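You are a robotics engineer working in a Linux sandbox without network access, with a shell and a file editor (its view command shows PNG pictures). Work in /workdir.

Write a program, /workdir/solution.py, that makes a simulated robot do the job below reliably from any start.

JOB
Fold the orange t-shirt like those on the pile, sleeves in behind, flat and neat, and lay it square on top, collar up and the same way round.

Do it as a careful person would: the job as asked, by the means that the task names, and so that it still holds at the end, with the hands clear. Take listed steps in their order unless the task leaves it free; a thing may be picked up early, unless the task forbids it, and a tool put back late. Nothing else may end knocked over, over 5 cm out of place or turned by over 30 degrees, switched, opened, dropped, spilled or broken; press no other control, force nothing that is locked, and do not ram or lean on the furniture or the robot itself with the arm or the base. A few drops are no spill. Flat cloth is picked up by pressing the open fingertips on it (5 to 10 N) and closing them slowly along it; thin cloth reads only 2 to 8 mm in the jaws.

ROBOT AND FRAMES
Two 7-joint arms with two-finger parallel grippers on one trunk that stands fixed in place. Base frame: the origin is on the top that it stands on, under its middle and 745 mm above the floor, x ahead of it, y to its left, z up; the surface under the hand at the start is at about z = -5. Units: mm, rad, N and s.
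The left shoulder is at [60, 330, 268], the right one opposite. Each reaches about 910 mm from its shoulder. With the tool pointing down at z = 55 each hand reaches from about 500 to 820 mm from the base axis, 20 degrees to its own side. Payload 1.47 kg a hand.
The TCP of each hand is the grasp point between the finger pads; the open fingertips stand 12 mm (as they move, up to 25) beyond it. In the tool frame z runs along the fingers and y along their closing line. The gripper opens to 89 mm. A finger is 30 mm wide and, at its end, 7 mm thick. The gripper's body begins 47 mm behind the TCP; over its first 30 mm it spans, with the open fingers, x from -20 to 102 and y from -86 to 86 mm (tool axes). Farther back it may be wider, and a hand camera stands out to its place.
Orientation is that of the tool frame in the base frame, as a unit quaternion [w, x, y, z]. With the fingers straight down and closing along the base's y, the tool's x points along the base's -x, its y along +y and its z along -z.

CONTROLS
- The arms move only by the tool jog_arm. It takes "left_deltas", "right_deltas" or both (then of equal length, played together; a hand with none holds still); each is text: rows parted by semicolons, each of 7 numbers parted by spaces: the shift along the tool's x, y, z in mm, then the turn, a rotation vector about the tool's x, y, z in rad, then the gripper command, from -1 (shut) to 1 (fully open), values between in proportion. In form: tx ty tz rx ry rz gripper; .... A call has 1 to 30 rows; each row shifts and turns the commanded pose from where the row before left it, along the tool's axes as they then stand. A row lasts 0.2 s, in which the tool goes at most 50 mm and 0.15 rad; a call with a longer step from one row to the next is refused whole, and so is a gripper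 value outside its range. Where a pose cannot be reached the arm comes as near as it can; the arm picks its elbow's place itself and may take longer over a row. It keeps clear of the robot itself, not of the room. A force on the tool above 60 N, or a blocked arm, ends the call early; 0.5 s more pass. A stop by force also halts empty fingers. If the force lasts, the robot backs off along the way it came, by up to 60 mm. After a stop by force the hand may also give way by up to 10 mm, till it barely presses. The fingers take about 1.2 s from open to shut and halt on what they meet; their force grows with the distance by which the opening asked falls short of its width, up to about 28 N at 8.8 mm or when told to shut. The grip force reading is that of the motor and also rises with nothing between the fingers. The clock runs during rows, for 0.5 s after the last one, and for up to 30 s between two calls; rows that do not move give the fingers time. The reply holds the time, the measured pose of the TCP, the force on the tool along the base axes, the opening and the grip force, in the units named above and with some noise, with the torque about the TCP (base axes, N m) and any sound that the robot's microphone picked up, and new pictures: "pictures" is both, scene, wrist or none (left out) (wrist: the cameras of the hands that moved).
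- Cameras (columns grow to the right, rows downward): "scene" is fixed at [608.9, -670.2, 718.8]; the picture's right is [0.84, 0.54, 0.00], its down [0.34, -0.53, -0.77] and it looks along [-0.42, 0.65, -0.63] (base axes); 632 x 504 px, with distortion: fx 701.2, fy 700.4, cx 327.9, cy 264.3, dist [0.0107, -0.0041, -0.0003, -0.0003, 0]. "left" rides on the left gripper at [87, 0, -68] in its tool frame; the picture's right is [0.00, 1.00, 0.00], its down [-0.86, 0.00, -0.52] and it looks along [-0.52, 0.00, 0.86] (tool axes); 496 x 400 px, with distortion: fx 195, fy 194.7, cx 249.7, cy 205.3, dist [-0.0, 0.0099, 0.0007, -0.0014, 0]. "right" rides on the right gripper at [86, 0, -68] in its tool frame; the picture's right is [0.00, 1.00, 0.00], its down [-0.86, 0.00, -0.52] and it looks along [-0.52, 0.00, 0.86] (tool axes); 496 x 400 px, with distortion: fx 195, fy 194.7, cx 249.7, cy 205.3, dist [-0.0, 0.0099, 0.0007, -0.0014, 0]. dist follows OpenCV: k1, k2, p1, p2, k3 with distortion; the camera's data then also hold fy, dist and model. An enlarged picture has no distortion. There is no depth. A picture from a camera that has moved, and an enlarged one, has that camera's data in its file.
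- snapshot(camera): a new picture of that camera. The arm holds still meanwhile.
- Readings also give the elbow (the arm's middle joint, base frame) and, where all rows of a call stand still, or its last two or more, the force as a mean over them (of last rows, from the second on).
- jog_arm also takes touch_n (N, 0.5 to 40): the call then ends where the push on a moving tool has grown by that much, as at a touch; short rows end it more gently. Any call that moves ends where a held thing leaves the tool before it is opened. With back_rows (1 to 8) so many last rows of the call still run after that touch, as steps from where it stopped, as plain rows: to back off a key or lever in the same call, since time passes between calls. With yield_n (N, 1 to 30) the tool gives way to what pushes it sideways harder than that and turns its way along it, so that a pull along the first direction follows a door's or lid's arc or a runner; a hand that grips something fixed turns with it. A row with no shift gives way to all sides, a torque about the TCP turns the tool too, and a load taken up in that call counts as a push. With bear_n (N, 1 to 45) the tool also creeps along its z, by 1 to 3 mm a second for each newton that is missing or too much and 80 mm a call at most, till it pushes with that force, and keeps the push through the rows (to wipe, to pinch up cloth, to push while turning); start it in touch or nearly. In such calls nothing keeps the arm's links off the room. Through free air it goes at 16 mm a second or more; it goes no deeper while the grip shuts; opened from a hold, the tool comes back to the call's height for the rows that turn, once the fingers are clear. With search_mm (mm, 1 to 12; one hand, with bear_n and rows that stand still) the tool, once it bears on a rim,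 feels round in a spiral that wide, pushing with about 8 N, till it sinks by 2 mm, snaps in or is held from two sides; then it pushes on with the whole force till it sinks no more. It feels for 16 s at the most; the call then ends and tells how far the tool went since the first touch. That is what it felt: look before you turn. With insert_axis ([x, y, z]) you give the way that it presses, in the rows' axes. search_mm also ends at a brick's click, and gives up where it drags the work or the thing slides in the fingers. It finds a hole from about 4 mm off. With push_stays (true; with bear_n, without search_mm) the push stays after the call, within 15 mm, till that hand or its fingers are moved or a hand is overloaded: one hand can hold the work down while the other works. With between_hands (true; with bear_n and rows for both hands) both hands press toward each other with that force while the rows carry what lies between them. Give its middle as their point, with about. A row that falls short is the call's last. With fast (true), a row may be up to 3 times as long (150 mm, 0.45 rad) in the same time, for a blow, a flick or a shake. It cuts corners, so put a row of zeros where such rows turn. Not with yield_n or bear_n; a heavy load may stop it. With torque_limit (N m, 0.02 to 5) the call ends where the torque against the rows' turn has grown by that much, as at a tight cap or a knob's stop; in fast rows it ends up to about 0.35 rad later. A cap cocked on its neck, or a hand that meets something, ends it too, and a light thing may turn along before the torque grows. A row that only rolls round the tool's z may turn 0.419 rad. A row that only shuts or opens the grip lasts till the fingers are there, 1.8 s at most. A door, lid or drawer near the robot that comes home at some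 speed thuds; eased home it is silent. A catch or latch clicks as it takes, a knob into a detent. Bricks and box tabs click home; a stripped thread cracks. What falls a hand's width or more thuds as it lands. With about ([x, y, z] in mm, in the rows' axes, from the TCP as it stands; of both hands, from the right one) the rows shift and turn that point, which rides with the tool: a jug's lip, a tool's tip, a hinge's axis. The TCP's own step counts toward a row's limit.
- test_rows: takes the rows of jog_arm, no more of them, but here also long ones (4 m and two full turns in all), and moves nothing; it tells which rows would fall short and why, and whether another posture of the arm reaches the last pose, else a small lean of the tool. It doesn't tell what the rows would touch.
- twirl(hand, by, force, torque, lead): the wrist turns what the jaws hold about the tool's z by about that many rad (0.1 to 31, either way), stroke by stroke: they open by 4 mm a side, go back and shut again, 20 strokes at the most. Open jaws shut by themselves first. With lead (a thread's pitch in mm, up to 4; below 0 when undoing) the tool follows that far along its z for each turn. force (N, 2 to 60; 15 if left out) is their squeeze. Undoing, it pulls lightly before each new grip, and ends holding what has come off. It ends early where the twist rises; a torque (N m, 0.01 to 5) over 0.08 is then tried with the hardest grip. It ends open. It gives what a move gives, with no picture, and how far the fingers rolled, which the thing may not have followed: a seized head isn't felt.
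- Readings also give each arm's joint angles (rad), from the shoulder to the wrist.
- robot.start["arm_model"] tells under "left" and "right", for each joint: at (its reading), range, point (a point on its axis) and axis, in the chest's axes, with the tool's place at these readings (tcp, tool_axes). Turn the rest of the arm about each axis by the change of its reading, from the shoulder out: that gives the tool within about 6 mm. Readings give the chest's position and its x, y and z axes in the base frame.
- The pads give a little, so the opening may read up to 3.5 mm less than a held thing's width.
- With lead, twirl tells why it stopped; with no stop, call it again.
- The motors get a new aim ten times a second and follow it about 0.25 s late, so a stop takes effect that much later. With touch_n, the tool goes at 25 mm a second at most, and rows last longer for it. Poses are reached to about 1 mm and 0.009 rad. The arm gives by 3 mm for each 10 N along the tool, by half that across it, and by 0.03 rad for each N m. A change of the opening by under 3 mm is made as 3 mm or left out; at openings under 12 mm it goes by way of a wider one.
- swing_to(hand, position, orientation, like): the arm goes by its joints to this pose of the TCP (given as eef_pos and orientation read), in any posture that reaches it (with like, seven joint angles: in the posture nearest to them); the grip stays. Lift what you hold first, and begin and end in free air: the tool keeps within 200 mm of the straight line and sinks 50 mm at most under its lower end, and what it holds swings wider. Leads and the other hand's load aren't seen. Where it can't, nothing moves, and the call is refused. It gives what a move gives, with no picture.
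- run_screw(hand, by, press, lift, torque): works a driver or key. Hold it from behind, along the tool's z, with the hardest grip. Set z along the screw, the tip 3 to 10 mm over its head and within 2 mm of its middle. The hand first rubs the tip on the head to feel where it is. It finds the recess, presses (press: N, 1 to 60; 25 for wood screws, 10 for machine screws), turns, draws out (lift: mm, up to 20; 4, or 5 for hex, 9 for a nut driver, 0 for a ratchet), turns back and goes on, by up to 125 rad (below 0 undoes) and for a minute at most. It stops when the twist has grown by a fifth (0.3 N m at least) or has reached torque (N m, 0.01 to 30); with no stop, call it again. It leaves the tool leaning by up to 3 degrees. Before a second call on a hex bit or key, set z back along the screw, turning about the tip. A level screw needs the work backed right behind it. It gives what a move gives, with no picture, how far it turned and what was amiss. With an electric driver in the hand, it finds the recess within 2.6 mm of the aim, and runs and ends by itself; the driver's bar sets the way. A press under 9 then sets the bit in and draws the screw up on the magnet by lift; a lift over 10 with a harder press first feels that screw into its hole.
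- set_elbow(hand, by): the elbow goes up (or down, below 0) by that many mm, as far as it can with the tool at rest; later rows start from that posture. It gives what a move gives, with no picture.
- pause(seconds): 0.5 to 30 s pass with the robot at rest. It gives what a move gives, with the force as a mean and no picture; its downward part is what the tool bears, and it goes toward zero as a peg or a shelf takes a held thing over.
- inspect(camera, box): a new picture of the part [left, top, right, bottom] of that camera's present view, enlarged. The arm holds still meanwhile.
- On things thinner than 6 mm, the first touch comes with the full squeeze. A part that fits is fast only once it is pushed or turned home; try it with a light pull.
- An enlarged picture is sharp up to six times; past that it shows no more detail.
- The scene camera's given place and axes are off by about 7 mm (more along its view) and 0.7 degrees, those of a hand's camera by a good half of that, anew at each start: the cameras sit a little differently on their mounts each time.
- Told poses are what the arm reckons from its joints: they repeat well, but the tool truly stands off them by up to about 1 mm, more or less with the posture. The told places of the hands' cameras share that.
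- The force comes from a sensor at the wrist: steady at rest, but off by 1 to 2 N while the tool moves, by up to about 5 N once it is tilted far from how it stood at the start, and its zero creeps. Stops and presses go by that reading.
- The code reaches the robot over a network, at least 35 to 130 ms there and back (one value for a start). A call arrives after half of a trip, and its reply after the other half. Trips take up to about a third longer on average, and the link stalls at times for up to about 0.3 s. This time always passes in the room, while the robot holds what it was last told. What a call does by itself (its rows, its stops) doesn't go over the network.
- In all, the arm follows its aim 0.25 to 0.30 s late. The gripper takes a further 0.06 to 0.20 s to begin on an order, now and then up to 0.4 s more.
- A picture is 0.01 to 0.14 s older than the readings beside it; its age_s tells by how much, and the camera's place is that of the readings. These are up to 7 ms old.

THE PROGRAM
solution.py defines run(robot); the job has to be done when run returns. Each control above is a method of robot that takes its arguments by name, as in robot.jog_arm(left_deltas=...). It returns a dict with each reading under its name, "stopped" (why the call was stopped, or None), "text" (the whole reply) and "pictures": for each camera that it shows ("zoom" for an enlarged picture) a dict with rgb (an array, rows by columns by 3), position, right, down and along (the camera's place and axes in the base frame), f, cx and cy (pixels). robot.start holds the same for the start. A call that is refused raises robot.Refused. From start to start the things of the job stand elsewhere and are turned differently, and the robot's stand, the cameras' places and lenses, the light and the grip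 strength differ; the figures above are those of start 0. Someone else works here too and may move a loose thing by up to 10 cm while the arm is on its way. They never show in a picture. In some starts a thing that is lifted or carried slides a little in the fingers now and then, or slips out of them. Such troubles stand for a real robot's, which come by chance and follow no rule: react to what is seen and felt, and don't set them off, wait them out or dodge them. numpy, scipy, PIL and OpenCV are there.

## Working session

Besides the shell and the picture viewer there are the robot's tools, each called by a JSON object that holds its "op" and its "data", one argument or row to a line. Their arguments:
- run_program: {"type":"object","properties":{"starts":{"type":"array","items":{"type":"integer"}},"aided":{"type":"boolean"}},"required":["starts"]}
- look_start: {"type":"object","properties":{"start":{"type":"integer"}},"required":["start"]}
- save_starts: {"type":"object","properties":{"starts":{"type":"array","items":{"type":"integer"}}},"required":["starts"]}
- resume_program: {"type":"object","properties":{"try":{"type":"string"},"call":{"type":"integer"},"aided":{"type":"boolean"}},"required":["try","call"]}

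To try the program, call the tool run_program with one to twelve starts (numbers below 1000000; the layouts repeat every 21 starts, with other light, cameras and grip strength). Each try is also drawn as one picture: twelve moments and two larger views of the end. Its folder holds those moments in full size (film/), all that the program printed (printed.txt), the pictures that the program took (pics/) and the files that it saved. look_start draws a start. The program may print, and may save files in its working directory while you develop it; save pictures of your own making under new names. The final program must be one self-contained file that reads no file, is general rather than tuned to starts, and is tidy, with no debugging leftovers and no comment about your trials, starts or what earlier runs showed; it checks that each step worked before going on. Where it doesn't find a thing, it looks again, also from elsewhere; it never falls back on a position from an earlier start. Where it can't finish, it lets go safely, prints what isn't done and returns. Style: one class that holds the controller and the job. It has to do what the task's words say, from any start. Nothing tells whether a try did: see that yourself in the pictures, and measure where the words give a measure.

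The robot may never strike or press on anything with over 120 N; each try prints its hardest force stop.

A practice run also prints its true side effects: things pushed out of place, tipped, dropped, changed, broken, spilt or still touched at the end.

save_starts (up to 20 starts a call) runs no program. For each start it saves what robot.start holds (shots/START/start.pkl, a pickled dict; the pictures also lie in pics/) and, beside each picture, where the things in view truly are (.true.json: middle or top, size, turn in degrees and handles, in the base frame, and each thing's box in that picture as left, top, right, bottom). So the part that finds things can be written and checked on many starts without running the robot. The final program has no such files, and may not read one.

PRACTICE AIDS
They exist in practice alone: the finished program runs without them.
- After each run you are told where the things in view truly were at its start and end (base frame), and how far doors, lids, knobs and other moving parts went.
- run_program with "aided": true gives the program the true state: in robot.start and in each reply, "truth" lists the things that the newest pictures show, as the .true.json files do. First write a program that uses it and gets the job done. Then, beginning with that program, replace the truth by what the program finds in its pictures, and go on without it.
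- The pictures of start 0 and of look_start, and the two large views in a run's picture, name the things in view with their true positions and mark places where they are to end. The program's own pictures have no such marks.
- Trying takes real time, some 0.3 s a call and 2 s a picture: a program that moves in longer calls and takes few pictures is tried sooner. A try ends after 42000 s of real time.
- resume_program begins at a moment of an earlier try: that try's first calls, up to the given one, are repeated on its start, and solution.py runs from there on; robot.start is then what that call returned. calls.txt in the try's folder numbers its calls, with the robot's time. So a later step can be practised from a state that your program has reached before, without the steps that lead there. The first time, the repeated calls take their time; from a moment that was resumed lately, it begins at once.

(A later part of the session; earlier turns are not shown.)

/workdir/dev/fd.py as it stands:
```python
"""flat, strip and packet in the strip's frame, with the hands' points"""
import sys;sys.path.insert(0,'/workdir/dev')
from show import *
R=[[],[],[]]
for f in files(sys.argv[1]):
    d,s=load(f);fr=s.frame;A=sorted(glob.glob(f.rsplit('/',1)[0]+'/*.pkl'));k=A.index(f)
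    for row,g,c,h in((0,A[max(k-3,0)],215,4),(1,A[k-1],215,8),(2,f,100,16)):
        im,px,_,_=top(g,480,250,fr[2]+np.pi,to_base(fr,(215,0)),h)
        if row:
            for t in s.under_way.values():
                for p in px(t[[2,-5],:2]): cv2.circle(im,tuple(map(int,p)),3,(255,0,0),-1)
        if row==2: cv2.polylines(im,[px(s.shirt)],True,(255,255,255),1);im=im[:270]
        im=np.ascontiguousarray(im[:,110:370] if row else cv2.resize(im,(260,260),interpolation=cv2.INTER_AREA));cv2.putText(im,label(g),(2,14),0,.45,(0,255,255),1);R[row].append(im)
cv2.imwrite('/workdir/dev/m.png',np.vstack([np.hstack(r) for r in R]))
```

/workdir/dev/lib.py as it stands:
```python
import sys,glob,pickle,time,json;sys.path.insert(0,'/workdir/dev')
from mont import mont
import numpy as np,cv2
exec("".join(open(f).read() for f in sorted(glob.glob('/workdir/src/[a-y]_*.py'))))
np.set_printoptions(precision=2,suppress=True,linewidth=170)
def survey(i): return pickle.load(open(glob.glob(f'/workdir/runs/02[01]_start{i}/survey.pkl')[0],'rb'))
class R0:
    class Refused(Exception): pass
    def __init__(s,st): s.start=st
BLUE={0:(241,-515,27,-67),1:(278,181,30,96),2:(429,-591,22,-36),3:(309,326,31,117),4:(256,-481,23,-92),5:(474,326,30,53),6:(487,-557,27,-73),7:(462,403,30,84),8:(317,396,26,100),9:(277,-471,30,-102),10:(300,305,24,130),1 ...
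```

View /workdir/dev/m.png

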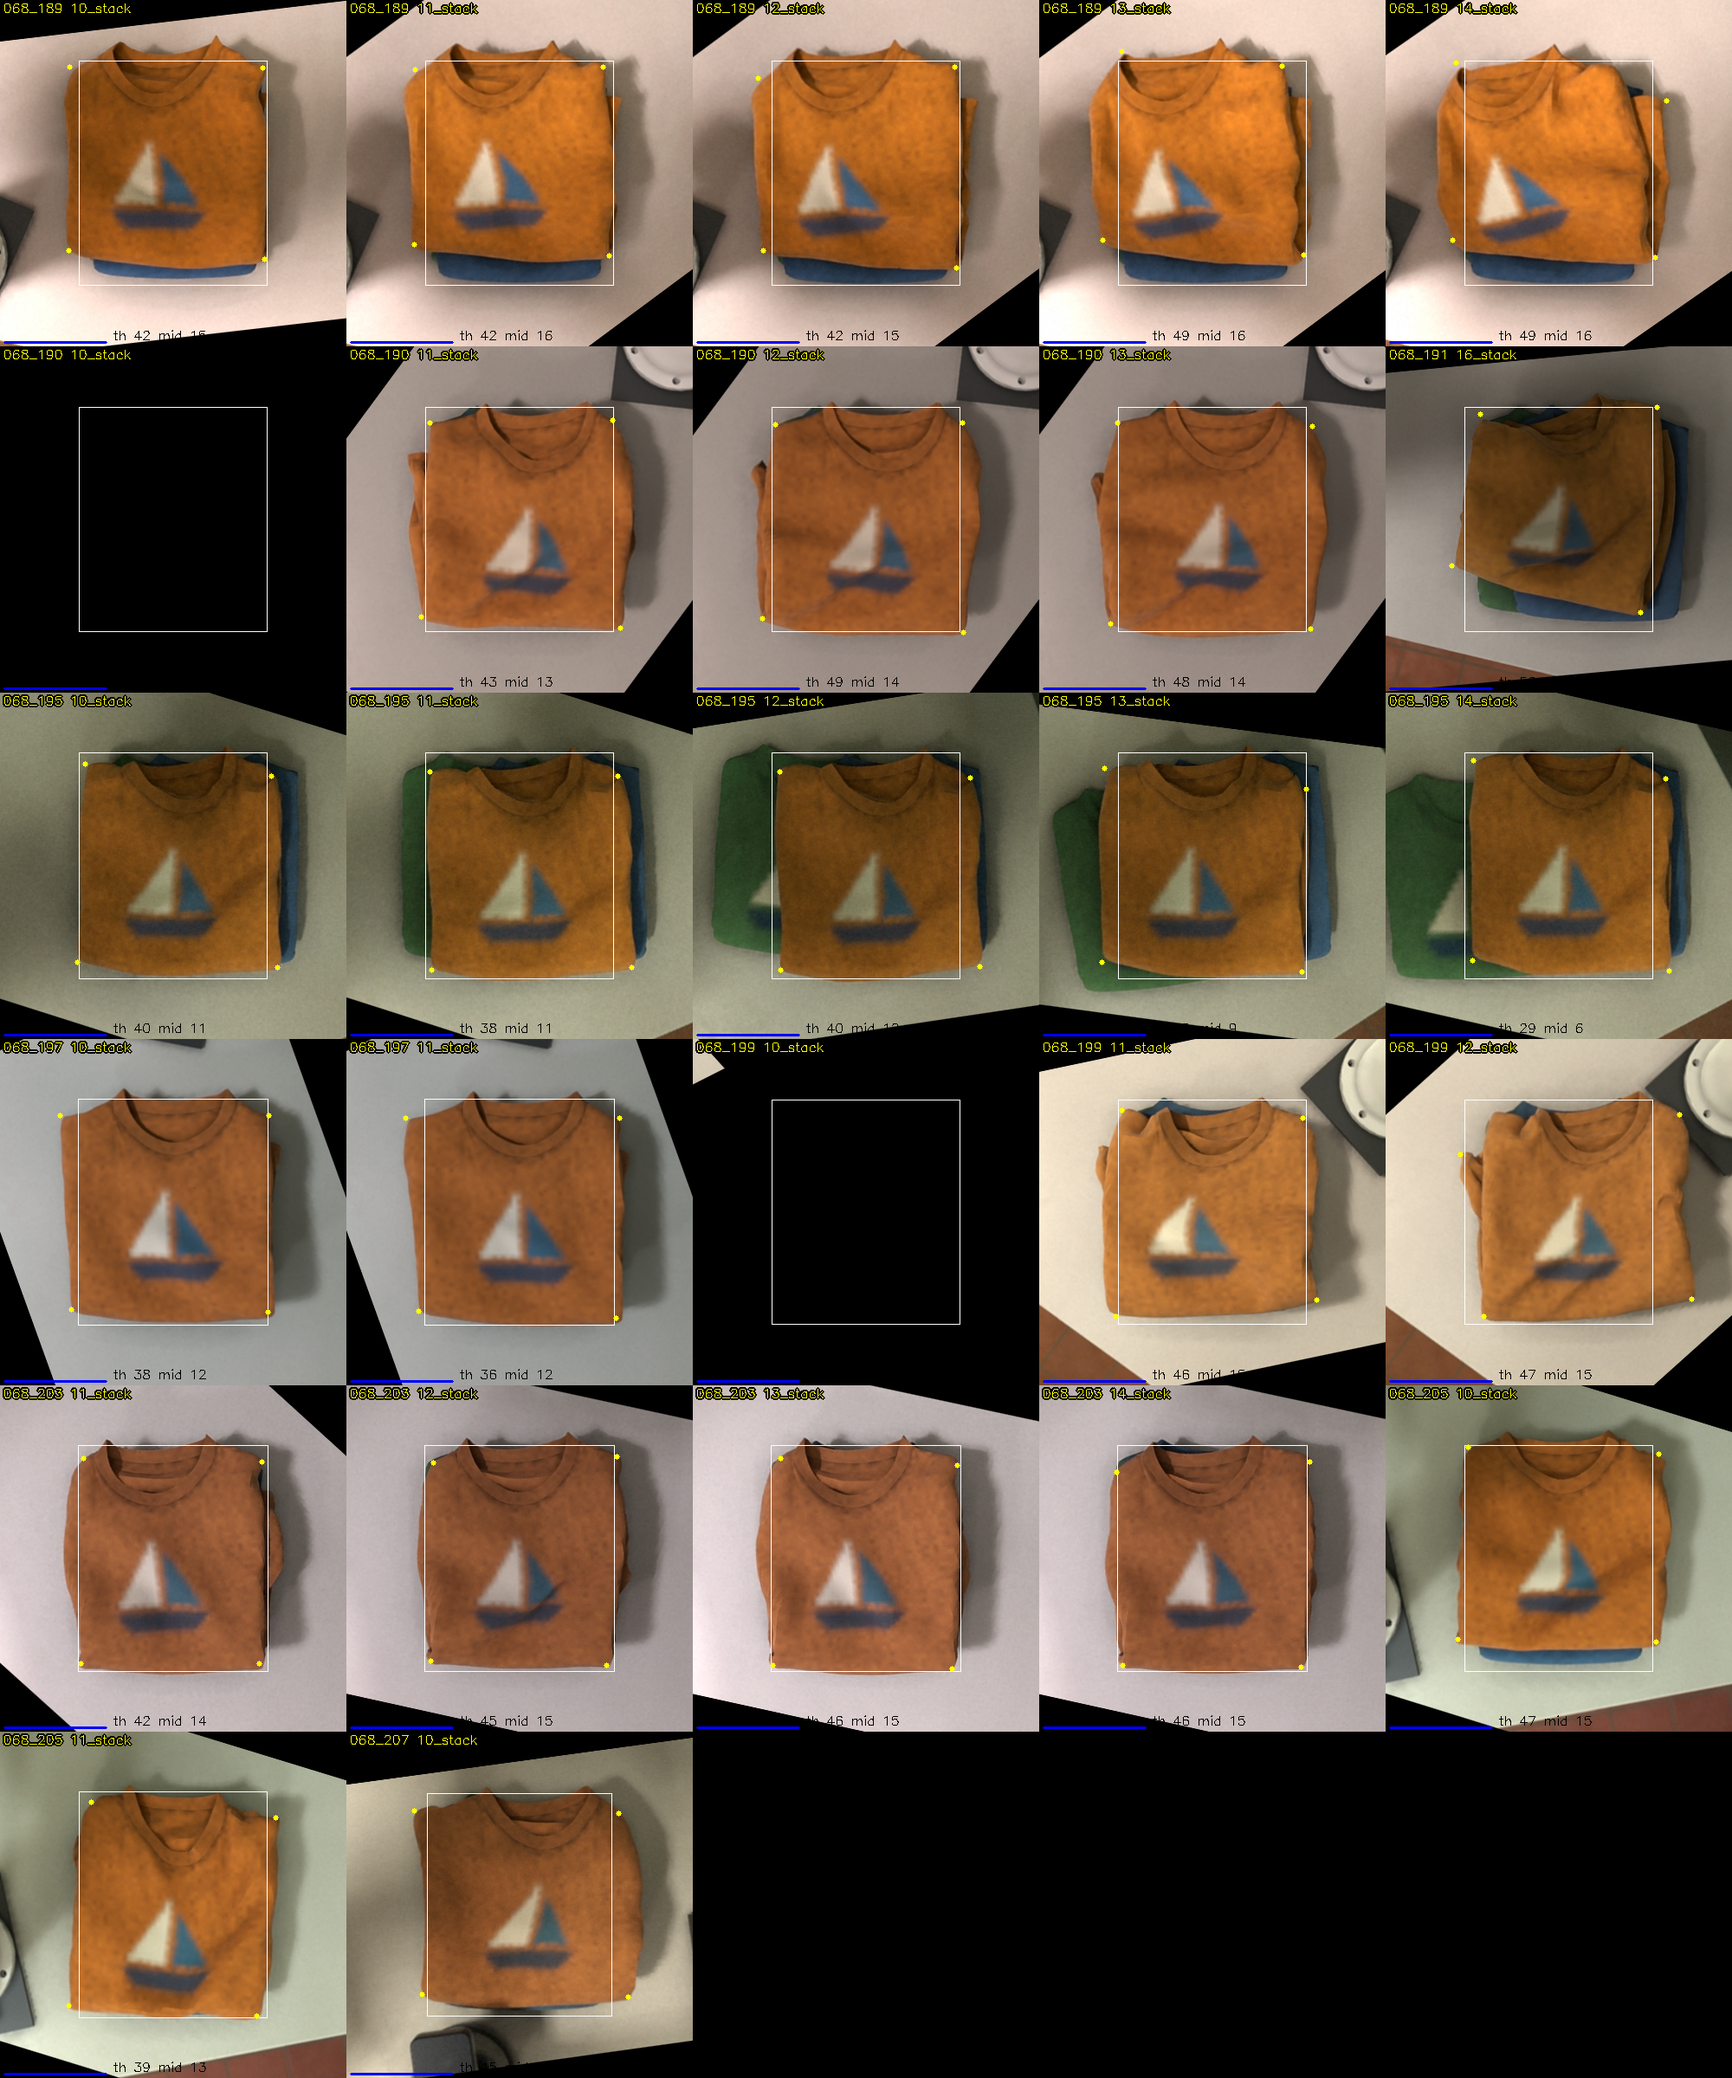

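```bash
cd /workdir && python3 dev/fd.py '068_start189/08,068_start190/08,068_start195/08,068_start197/08,068_start199/08,068_start205/08,068_start207/08'; grep -E "TROUBLE|LIES|LANDING" runs/068_*/log.txt | sed 's/runs.068_start//; s/.log.txt:#[0-9]* \[\([0-9]*\)s[^]]*\]/ \1/' | cut -c1-70 | awk '{k=$1; $1=""; a[k]=a[k] " |" $0} END{for(k in a) print k a[k]}' | sed 's/LIES //g; s/ up=[A-Za-z]*[^|]*/ /g; s/miss=//g; s/sur=//g; s/True/T/g; s/False/F/g' | sort
```

```text
189 | 66 LANDING [0, 0] | 1449 0 T 7 9 | 1613 1 T 9 10 | 1750 2 T 6 7 | 1964 3 T 15 12 | 1971 LANDING [12, 0] | 2341 3 T 19 10 | 2614 3 T 21 16 | 2911 3 T 17 21 | 3146 3 T 31 22 | 3325 3 F 41 33 | 3325 TROUBLE fold_and_stack: the folded shirt came undone
190 | 69 LANDING [0, 0] | 1701 0 T 27 8 | 1840 1 T 15 4 | 1983 2 T 19 9 | 2147 3 T 15 21 | 2153 LANDING [0, 0] | 2351 3 T 13 22 | 2672 3 T 16 25 | 2935 3 T 11 26 | 3147 3 F 12 29 | 3147 TROUBLE fold_and_stack: the folded shirt came undone
191 | 163 LANDING [12, 60] | 1418 0 T 7 7 | 1583 1 T 11 9 | 1723 2 T 11 10 | 1757 TROUBLE fold_once: there is no free way for the arms | 1772 3 F 4 115 | 1772 2 T 12 7 | 1807 TROUBLE fold_once: there is no free way for the arms | 1822 3 F 3 114 | 1822 2 T 12 8 | 2011 3 T 14 14 | 2030 LANDING [12, 45] | 2409 3 F 55 16 | 2409 TROUBLE fold_and_stack: the folded shirt came undone
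192 | 51 LANDING [0, 0] | 1753 0 F 36 6 | 2167 0 F 34 14 | 2666 0 F 50 3 | 3071 0 F 34 7 | 3338 0 F 36 3 | 3603 0 F 22 10 | 3822 0 T 18 13 | 3896 1 T 18 12 | 3988 2 T 14 22 | 4155 3 F 30 32 | 4155 2 F 122 34 | 4155 TROUBLE fold_and_stack: a fold did not come out neatly
194 | 57 LANDING [0, 0] | 1658 0 T 10 24 | 1910 1 F 22 44 | 1910 0 F 88 6 | 1910 TROUBLE fold_and_stack: a fold did not come out neatly
195 | 93 LANDING [0, 30] | 1643 0 T 5 8 | 1774 1 T 12 8 | 1912 2 T 7 8 | 2183 3 T 13 9 | 2191 LANDING [0, 45] | 2571 3 T 16 9 | 2741 3 T 17 13 | 2894 3 T 18 12 | 3052 3 T 19 13 | 3176 3 T 22 9 | 3176 TROUBLE fold_and_stack: the folded shirt does not come to lie
197 | 59 LANDING [0, 0] | 1525 0 T 20 12 | 1717 1 T 10 6 | 1865 2 T 10 8 | 2041 3 T 14 10 | 2046 LANDING [0, 0] | 2380 3 T 15 15 | 2619 3 F 16 25 | 2619 TROUBLE fold_and_stack: the folded shirt came undone
199 | 57 LANDING [0, 0] | 1705 0 T 18 9 | 1837 1 T 19 3 | 1987 2 T 11 6 | 2189 3 T 14 10 | 2195 LANDING [0, 0] | 2391 3 T 15 11 | 2794 3 T 22 20 | 2969 3 F 20 26 | 2969 TROUBLE fold_and_stack: the folded shirt came undone
201 | 66 LANDING [0, 0] | 1629 0 F 33 9 | 1895 TROUBLE turn_over: stopped in row 4 (left hand): the held thi | 3858 0 F 48 9 | 4421 TROUBLE turn_over: stopped in row 4 (left hand): the held thi
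203 | 54 LANDING [0, 0] | 1584 0 T 15 8 | 1700 1 T 22 17 | 1841 2 T 18 22 | 2033 3 T 18 19 | 2036 LANDING [0, 0] | 2330 3 T 14 18 | 2561 3 T 17 13 | 2826 3 T 15 11 | 3084 3 T 16 11 
205 | 170 LANDING [12, 0] | 1649 0 T 7 6 | 1772 1 T 6 6 | 1907 2 T 5 10 | 2125 3 T 14 11 | 2154 LANDING [12, 45] | 2631 3 T 24 15 | 2762 3 T 15 8 
207 | 61 LANDING [0, 0] | 1365 0 T 8 6 | 1496 1 T 10 7 | 1751 2 T 10 8 | 1944 3 T 12 18 | 1948 LANDING [0, 0] | 2302 3 F 20 31 | 2302 TROUBLE fold_and_stack: the folded shirt came undone
```

View /workdir/dev/m.png

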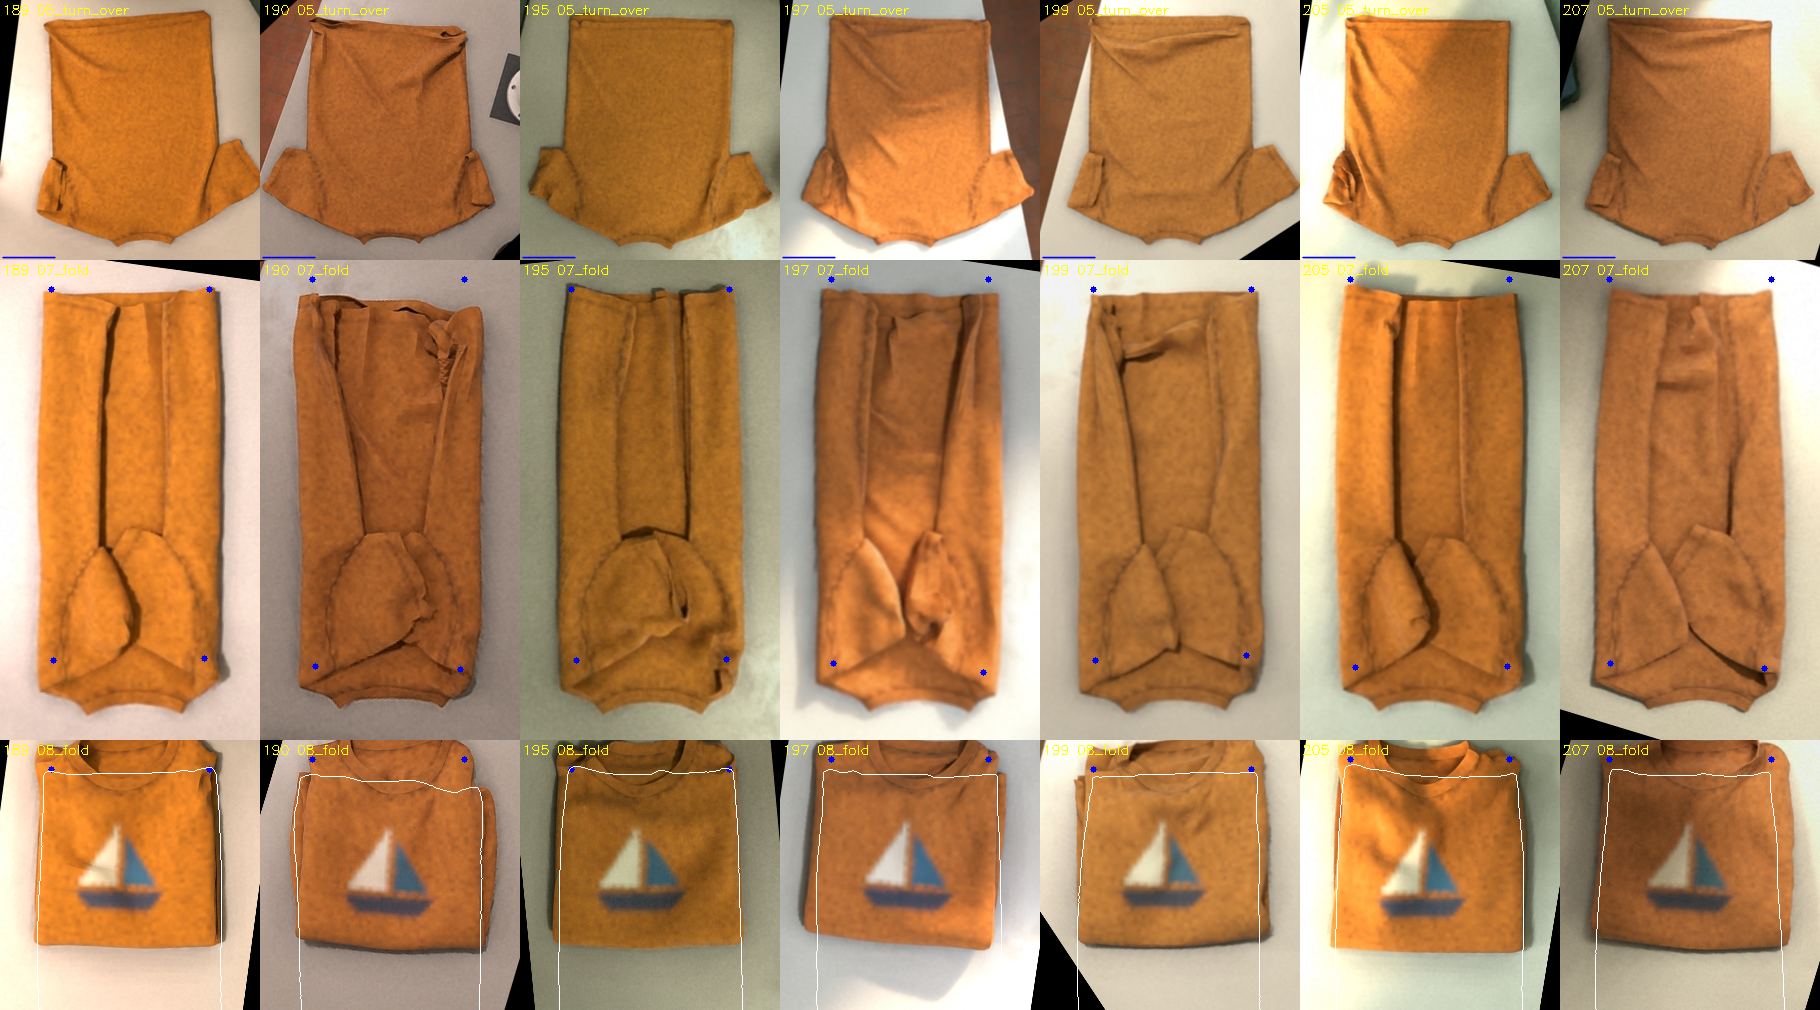

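```bash
cd /workdir && python3 dev/show.py '068_start192/0[4-9],068_start192/1,068_start194/0[4-8],068_start201/0[4-9],068_start201/1' 7 285; grep -E "SITE|HOLD" runs/068_start{192,194,201}/log.txt | sed 's/runs.068_start//; s/.log.txt:\(#[0-9]*\) \[[^]]*\]/ \1/' | cut -c1-170
```

```text
192 #16 SITE folding_site cost=237 [340.53 176.75   4.53] 63s
192 #18 SITE staging_site cost=84 [ 1.4408e+02 -2.8510e+01 -6.0000e-02] 83s
192 #18 SITE trail_out cost=15 [ 352.94 -294.87    1.61] 56s
192 #18 HOLD room=19 cost=11 1:[88.0, -22.0] yaw=-0.2 tilt=0.37,0.37 j3=-0.0
192 #28 HOLD room=30 cost=0 0:[340.0, 165.0] yaw=-1.4 tilt=0.00,0.00 j3=0.0 1:[420.0, -223.0] yaw=1.8 tilt=0.00,0.00 j3=0.0
192 #39 SITE folding_site cost=282 [ 343.71 -391.87    1.79] 69s
192 #39 HOLD room=0 cost=35 0:[172.0, 140.0] yaw=1.4 tilt=0.05,0.41 j3=0.5 1:[118.0, -131.0] yaw=1.4 tilt=0.02,0.46 j3=-0.8
192 #51 SITE staging_site cost=198 [ 101.52 -212.22    0.79] 15s
192 #51 HOLD room=4 cost=37 1:[198.0, -415.0] yaw=0.2 tilt=0.03,0.47 j3=-0.9 0:[441.0, -362.0] yaw=-2.9 tilt=0.13,0.19 j3=0.0
192 #65 SITE folding_site cost=284 [321.07 126.7    4.62] 27s
192 #65 HOLD room=1 cost=38 0:[26.0, -107.0] yaw=-0.8 tilt=0.06,0.53 j3=0.8 1:[198.0, -290.0] yaw=-0.8 tilt=0.02,0.46 j3=-0.5
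192 #77 SITE staging_site cost=142 [ 316.39 -247.76    1.6 ] 19s
192 #77 HOLD room=9 cost=15 0:[440.0, 99.0] yaw=-0.1 tilt=0.06,0.36 j3=-0.2 1:[191.0, 128.0] yaw=-0.1 tilt=0.00,0.50 j3=-0.7
192 #91 SITE folding_site cost=219 [308.63 147.34   4.59] 30s
192 #91 HOLD room=6 cost=18 0:[191.0, -250.0] yaw=0.0 tilt=0.03,0.48 j3=0.6 1:[442.0, -241.0] yaw=-0.1 tilt=0.02,0.46 j3=-0.5
192 #104 SITE staging_site cost=116 [ 310.4  -245.03    1.63] 24s
192 #104 HOLD room=6 cost=23 0:[430.0, 125.0] yaw=-0.2 tilt=0.02,0.35 j3=-0.3 1:[181.0, 165.0] yaw=-0.2 tilt=0.11,0.49 j3=-0.7
192 #117 SITE folding_site cost=253 [276.   154.97   4.69] 29s
192 #117 HOLD room=6 cost=19 0:[181.0, -250.0] yaw=0.0 tilt=0.01,0.50 j3=0.6 1:[440.0, -235.0] yaw=0.0 tilt=0.07,0.39 j3=-0.4
192 #130 HOLD room=12 cost=12 0:[419.0, 137.0] yaw=-1.5 tilt=0.02,0.43 j3=0.1 1:[454.0, -208.0] yaw=1.6 tilt=0.05,0.56 j3=-0.8
192 #140 HOLD room=10 cost=16 0:[132.0, 129.0] yaw=-1.6 tilt=0.03,0.51 j3=-1.1 1:[62.0, -179.0] yaw=1.5 tilt=0.02,0.48 j3=1.1
192 #154 HOLD room=4 cost=31 1:[387.0, -247.0] yaw=0.1 tilt=0.17,0.38 j3=0.2 0:[246.0, -259.0] yaw=-3.1 tilt=0.16,0.43 j3=-0.1
194 #16 SITE folding_site cost=455 [436.78 180.27   3.97] 90s
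194 #18 SITE staging_site cost=139 [ 243.5  -121.53    1.23] 81s
194 #18 SITE trail_out cost=13 [560.25  46.83   3.06] 36s
194 #18 HOLD room=26 cost=0 1:[141.0, 171.0] yaw=-1.3 tilt=0.00,0.00 j3=0.0
194 #28 HOLD room=23 cost=5 1:[97.0, 93.0] yaw=-0.0 tilt=0.25,0.25 j3=-0.6 0:[511.0, 113.0] yaw=0.0 tilt=0.03,0.03 j3=-0.5
194 #41 SITE folding_site cost=525 [452.97 182.4    3.97] 59s
194 #41 SITE staging_site cost=252 [ 200.8  -173.89    1.39] 29s
194 #41 HOLD room=-7 cost=86 1:[77.0, -38.0] yaw=-0.2 tilt=0.09,0.33 j3=0.0 0:[329.0, -163.0] yaw=-0.5 tilt=0.08,0.55 j3=1.3
194 #56 HOLD room=17 cost=12 0:[547.0, 62.0] yaw=0.8 tilt=0.03,0.49 j3=-1.0 1:[281.0, -229.0] yaw=0.8 tilt=0.02,0.43 j3=1.3
201 #19 SITE folding_site cost=337 [ 362.88 -439.86    1.76] 94s
201 #22 SITE staging_site cost=112 [ 487.69 -357.72    3.09] 88s
201 #22 SITE trail_out cost=23 [149.57 -57.63   5.5 ] 41s
201 #22 HOLD room=19 cost=6 0:[129.0, -223.0] yaw=-0.1 tilt=0.26,0.26 j3=-0.1
201 #34 HOLD room=24 cost=3 1:[466.0, -385.0] yaw=-0.9 tilt=0.15,0.15 j3=-0.3 0:[198.0, -89.0] yaw=-0.6 tilt=0.01,0.01 j3=-0.4
201 #45 SITE folding_site cost=383 [ 367.55 -437.65    1.72] 62s
201 #45 HOLD room=5 cost=34 1:[456.0, -491.0] yaw=-1.7 tilt=0.02,0.45 j3=-0.8 0:[471.0, -209.0] yaw=-1.6 tilt=0.08,0.20 j3=0.4
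201 #58 SITE staging_site cost=468 [140.26 -87.85   5.59] 19s
201 #58 HOLD room=-4 cost=132 1:[225.0, -447.0] yaw=0.0 tilt=0.03,0.43 j3=0.1 0:[474.0, -420.0] yaw=-3.0 tilt=0.31,0.77 j3=-0.1
201 #72 SITE staging_site cost=98 [ 487.98 -395.54    3.09] 14s
201 #72 SITE trail_out cost=9 [385.37 -16.28   4.71] 4s
201 #72 HOLD room=17 cost=3 1:[481.0, -425.0] yaw=-0.9 tilt=0.00,0.00 j3=0.0
201 #81 HOLD room=23 cost=3 1:[395.0, -471.0] yaw=-1.5 tilt=0.10,0.10 j3=-0.1 0:[361.0, -71.0] yaw=1.7 tilt=0.13,0.13 j3=-0.2
201 #92 HOLD room=25 cost=2 1:[165.0, -577.0] yaw=0.9 tilt=0.05,0.05 j3=-0.4 0:[459.0, -215.0] yaw=0.7 tilt=0.00,0.00 j3=-0.1
201 #103 HOLD room=25 cost=3 1:[452.0, -474.0] yaw=-0.8 tilt=0.10,0.10 j3=-0.4 0:[192.0, -152.0] yaw=-0.8 tilt=0.16,0.16 j3=-0.5
201 #114 SITE folding_site cost=412 [ 359.79 -444.49    1.74] 25s
201 #114 SITE staging_site cost=512 [ 369.81 -394.42    1.83] 25s
201 #114 HOLD room=3 cost=41 1:[481.0, -546.0] yaw=-1.7 tilt=0.03,0.42 j3=-0.8 0:[494.0, -252.0] yaw=-1.6 tilt=0.11,0.33 j3=0.2
201 #130 SITE staging_site cost=495 [134.44 -85.67   5.58] 23s
201 #130 HOLD room=-3 cost=121 1:[213.0, -471.0] yaw=0.1 tilt=0.05,0.47 j3=0.0 0:[475.0, -421.0] yaw=-2.9 tilt=0.31,0.80 j3=-0.0
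```

View /workdir/dev/m.png

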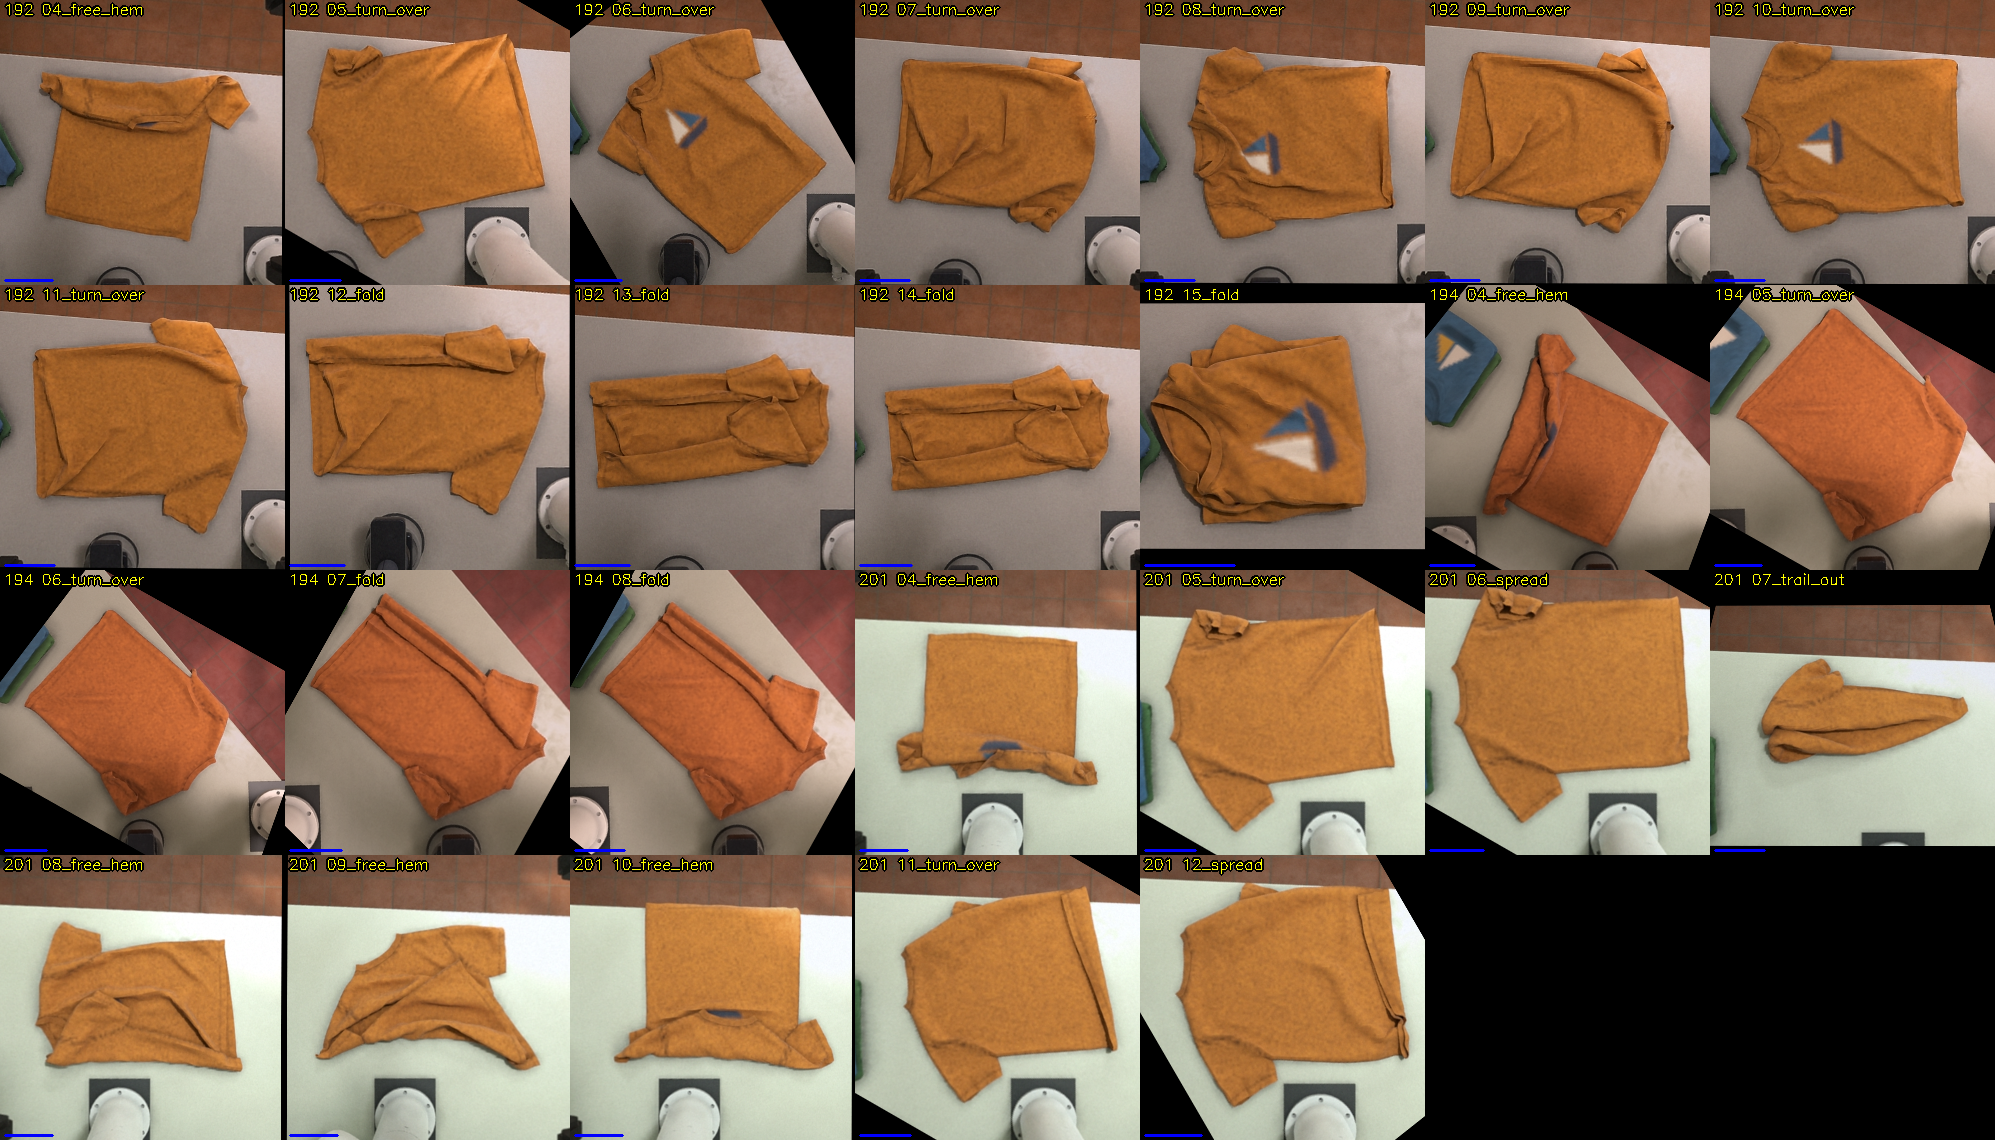

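```bash
cd /workdir && grep -c REFUSED runs/068_*/log.txt | tr '\n' ' '; grep -m1 -B6 -A12 REFUSED runs/068_start191/log.txt | sed 's/swing<swing<approach<//; s/ o=[0-9.]* F=[-0-9 ]*q/ q/g' | cut -c1-200; grep -E "HOLD|TROUBLE" runs/068_start191/log.txt | tail -7 | cut -c1-170; grep -h "shift" runs/068_start{191,195}/log.txt | grep -v approach | head -4 | cut -c1-250
```

```text
runs/068_start189/log.txt:0 runs/068_start190/log.txt:0 runs/068_start191/log.txt:42 runs/068_start192/log.txt:0 runs/068_start194/log.txt:0 runs/068_start195/log.txt:0 runs/068_start197/log.txt:0 runs/068_start199/log.txt:0 runs/068_start201/log.txt:0 runs/068_start203/log.txt:0 runs/068_start205/log.txt:0 runs/068_start207/log.txt:0 #76 [1721s t=267.1]   look<look  232 202 576 q=0.6 -0.5 0.0 1.4 0.0 2.2 0.7 | 353 -119 485 q=0.7 -0.3 0.0 1.6 -0.1 1.8 1.2
#77 [1723s t=268.9]   move<settle<approach<look<look  233 202 576 q=0.6 -0.5 0.0 1.4 0.0 2.2 0.7 | 353 -119 485 q=0.7 -0.3 0.0 1.6 -0.1 1.8 1.2
#78 [1723s t=None] LOOK 07_fold z=-9.5 own=[[614, -202, 5], [606, -249, 7], [309, -91, 4], [282, -160, 17]] neck=[209, -103, -7] open=0.54 top=32.0
#78 [1723s t=None] LIES 2 True miss=11 sur=10 up=False [ 618.52 -225.14    2.86]
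#78 [1724s t=None] HOLD room=11 cost=21 1:[204.0, -183.0] yaw=-1.9 tilt=0.15,0.40 j3=1.0 0:[249.0, -38.0] yaw=1.4 tilt=0.10,0.30 j3=-0.1
#79 [1725s t=270.9]   move<settle<approach<reach_for<reach_for  233 202 576 q=0.6 -0.5 0.0 1.4 0.0 2.2 0.7 | 353 -119 485 q=0.7 -0.3 0.0 1.6 -0.1 1.8 1.2
#80 [1726s t=270.9] REFUSED swing_to it found no way there; nothing moved
#81 [1728s t=273.6]   reach_for<reach_for  233 202 576 q=0.6 -0.5 0.0 1.4 0.0 2.2 0.7 | 203 -186 275 q=-0.4 -1.4 0.5 2.6 0.6 1.9 1.7
#81 [1728s t=273.6] POSTURE off by 0.46 wanted [-0.4 -1.   1.   2.5  0.8  1.4  1.8]
#82 [1728s t=273.6] REFUSED swing_to it found no way there; nothing moved
#83 [1730s t=276.0]   reach_for<reach_for  233 202 576 q=0.6 -0.5 0.0 1.4 0.0 2.2 0.7 | 356 -121 486 q=0.6 -0.3 0.0 1.6 0.0 1.8 1.1
#84 [1730s t=276.0] REFUSED swing_to it found no way there; nothing moved
#85 [1731s t=276.9]   reach_for<reach_for  233 202 576 q=0.6 -0.5 0.0 1.4 0.0 2.2 0.7 | 356 -121 486 q=0.6 -0.3 0.0 1.6 0.0 1.8 1.1
#86 [1731s t=276.9] REFUSED swing_to it found no way there; nothing moved
#87 [1732s t=278.4]   reach_for<reach_for  232 202 576 q=0.6 -0.5 0.0 1.4 0.0 2.2 0.7 | 232 -202 576 q=0.6 -0.5 0.0 1.4 0.0 2.2 1.6
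#88 [1732s t=278.4] REFUSED swing_to it found no way there; nothing moved
#89 [1733s t=279.9]   reach_for<reach_for  233 201 576 q=0.6 -0.5 0.0 1.4 0.0 2.2 0.7 | 274 -313 576 q=0.1 -0.5 -0.0 1.4 0.0 2.2 1.6
#90 [1734s t=279.9] REFUSED swing_to it found no way there; nothing moved
#91 [1735s t=281.5]   reach_for<reach_for  232 201 576 q=0.6 -0.5 0.0 1.4 0.0 2.2 0.7 | 251 -430 576 q=-0.5 -0.5 -0.0 1.4 0.0 2.2 1.6
#78 [1724s t=None] HOLD room=11 cost=21 1:[204.0, -183.0] yaw=-1.9 tilt=0.15,0.40 j3=1.0 0:[249.0, -38.0] yaw=1.4 tilt=0.10,0.30 j3=-0.1
#120 [1757s t=308.2] TROUBLE fold_once: there is no free way for the arms
#131 [1773s t=None] HOLD room=14 cost=24 1:[206.0, -182.0] yaw=-1.8 tilt=0.12,0.39 j3=1.0 0:[250.0, -38.0] yaw=1.5 tilt=0.09,0.27 j3=0.0
#174 [1807s t=363.8] TROUBLE fold_once: there is no free way for the arms
#185 [1823s t=None] HOLD room=11 cost=24 1:[205.0, -183.0] yaw=-1.8 tilt=0.21,0.44 j3=0.8 0:[249.0, -38.0] yaw=1.4 tilt=0.07,0.32 j3=0.1
#198 [2036s t=None] HOLD room=10 cost=24 0:[588.0, -143.0] yaw=-0.3 tilt=0.44,0.44 j3=-0.2 1:[534.0, -291.0] yaw=-0.3 tilt=0.38,0.14 j3=0.0
#209 [2409s t=None] TROUBLE fold_and_stack: the folded shirt came undone
#203 [2142s t=442.5]   move<shift  586 -151 22 o=9.1 F=0 -1 3 q=0.7 1.1 -0.1 1.1 0.7 1.0 -0.1 | 538 -282 23 o=9.1 F=-0 2 6 q=-0.1 0.4 0.1 2.3 0.8 0.4 -0.3
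#204 [2334s t=449.3]   move<shift  312 -469 99 o=30.4 F=0 -0 0 q=1.4 1.2 -0.3 0.9 0.8 0.5 1.7 | 455 -588 69 o=8.8 F=1 0 3 q=-0.2 0.2 -0.3 2.4 0.2 0.5 -1.7
#205 [2394s t=452.0]   move<shift  312 -470 132 o=30.4 F=0 0 -1 q=1.4 1.1 -0.4 0.9 0.8 0.6 1.8 | 525 -635 132 o=29.6 F=0 0 0 q=-0.3 0.3 -0.3 2.0 0.2 0.7 -1.7
#94 [2289s t=327.1]   move<shift  560 -140 28 o=7.6 F=-1 -1 5 q=0.9 1.0 -0.4 1.1 0.8 1.1 -0.4 | 483 -250 27 o=10.0 F=1 1 5 q=0.0 0.2 0.2 2.5 1.1 0.3 -0.3
```

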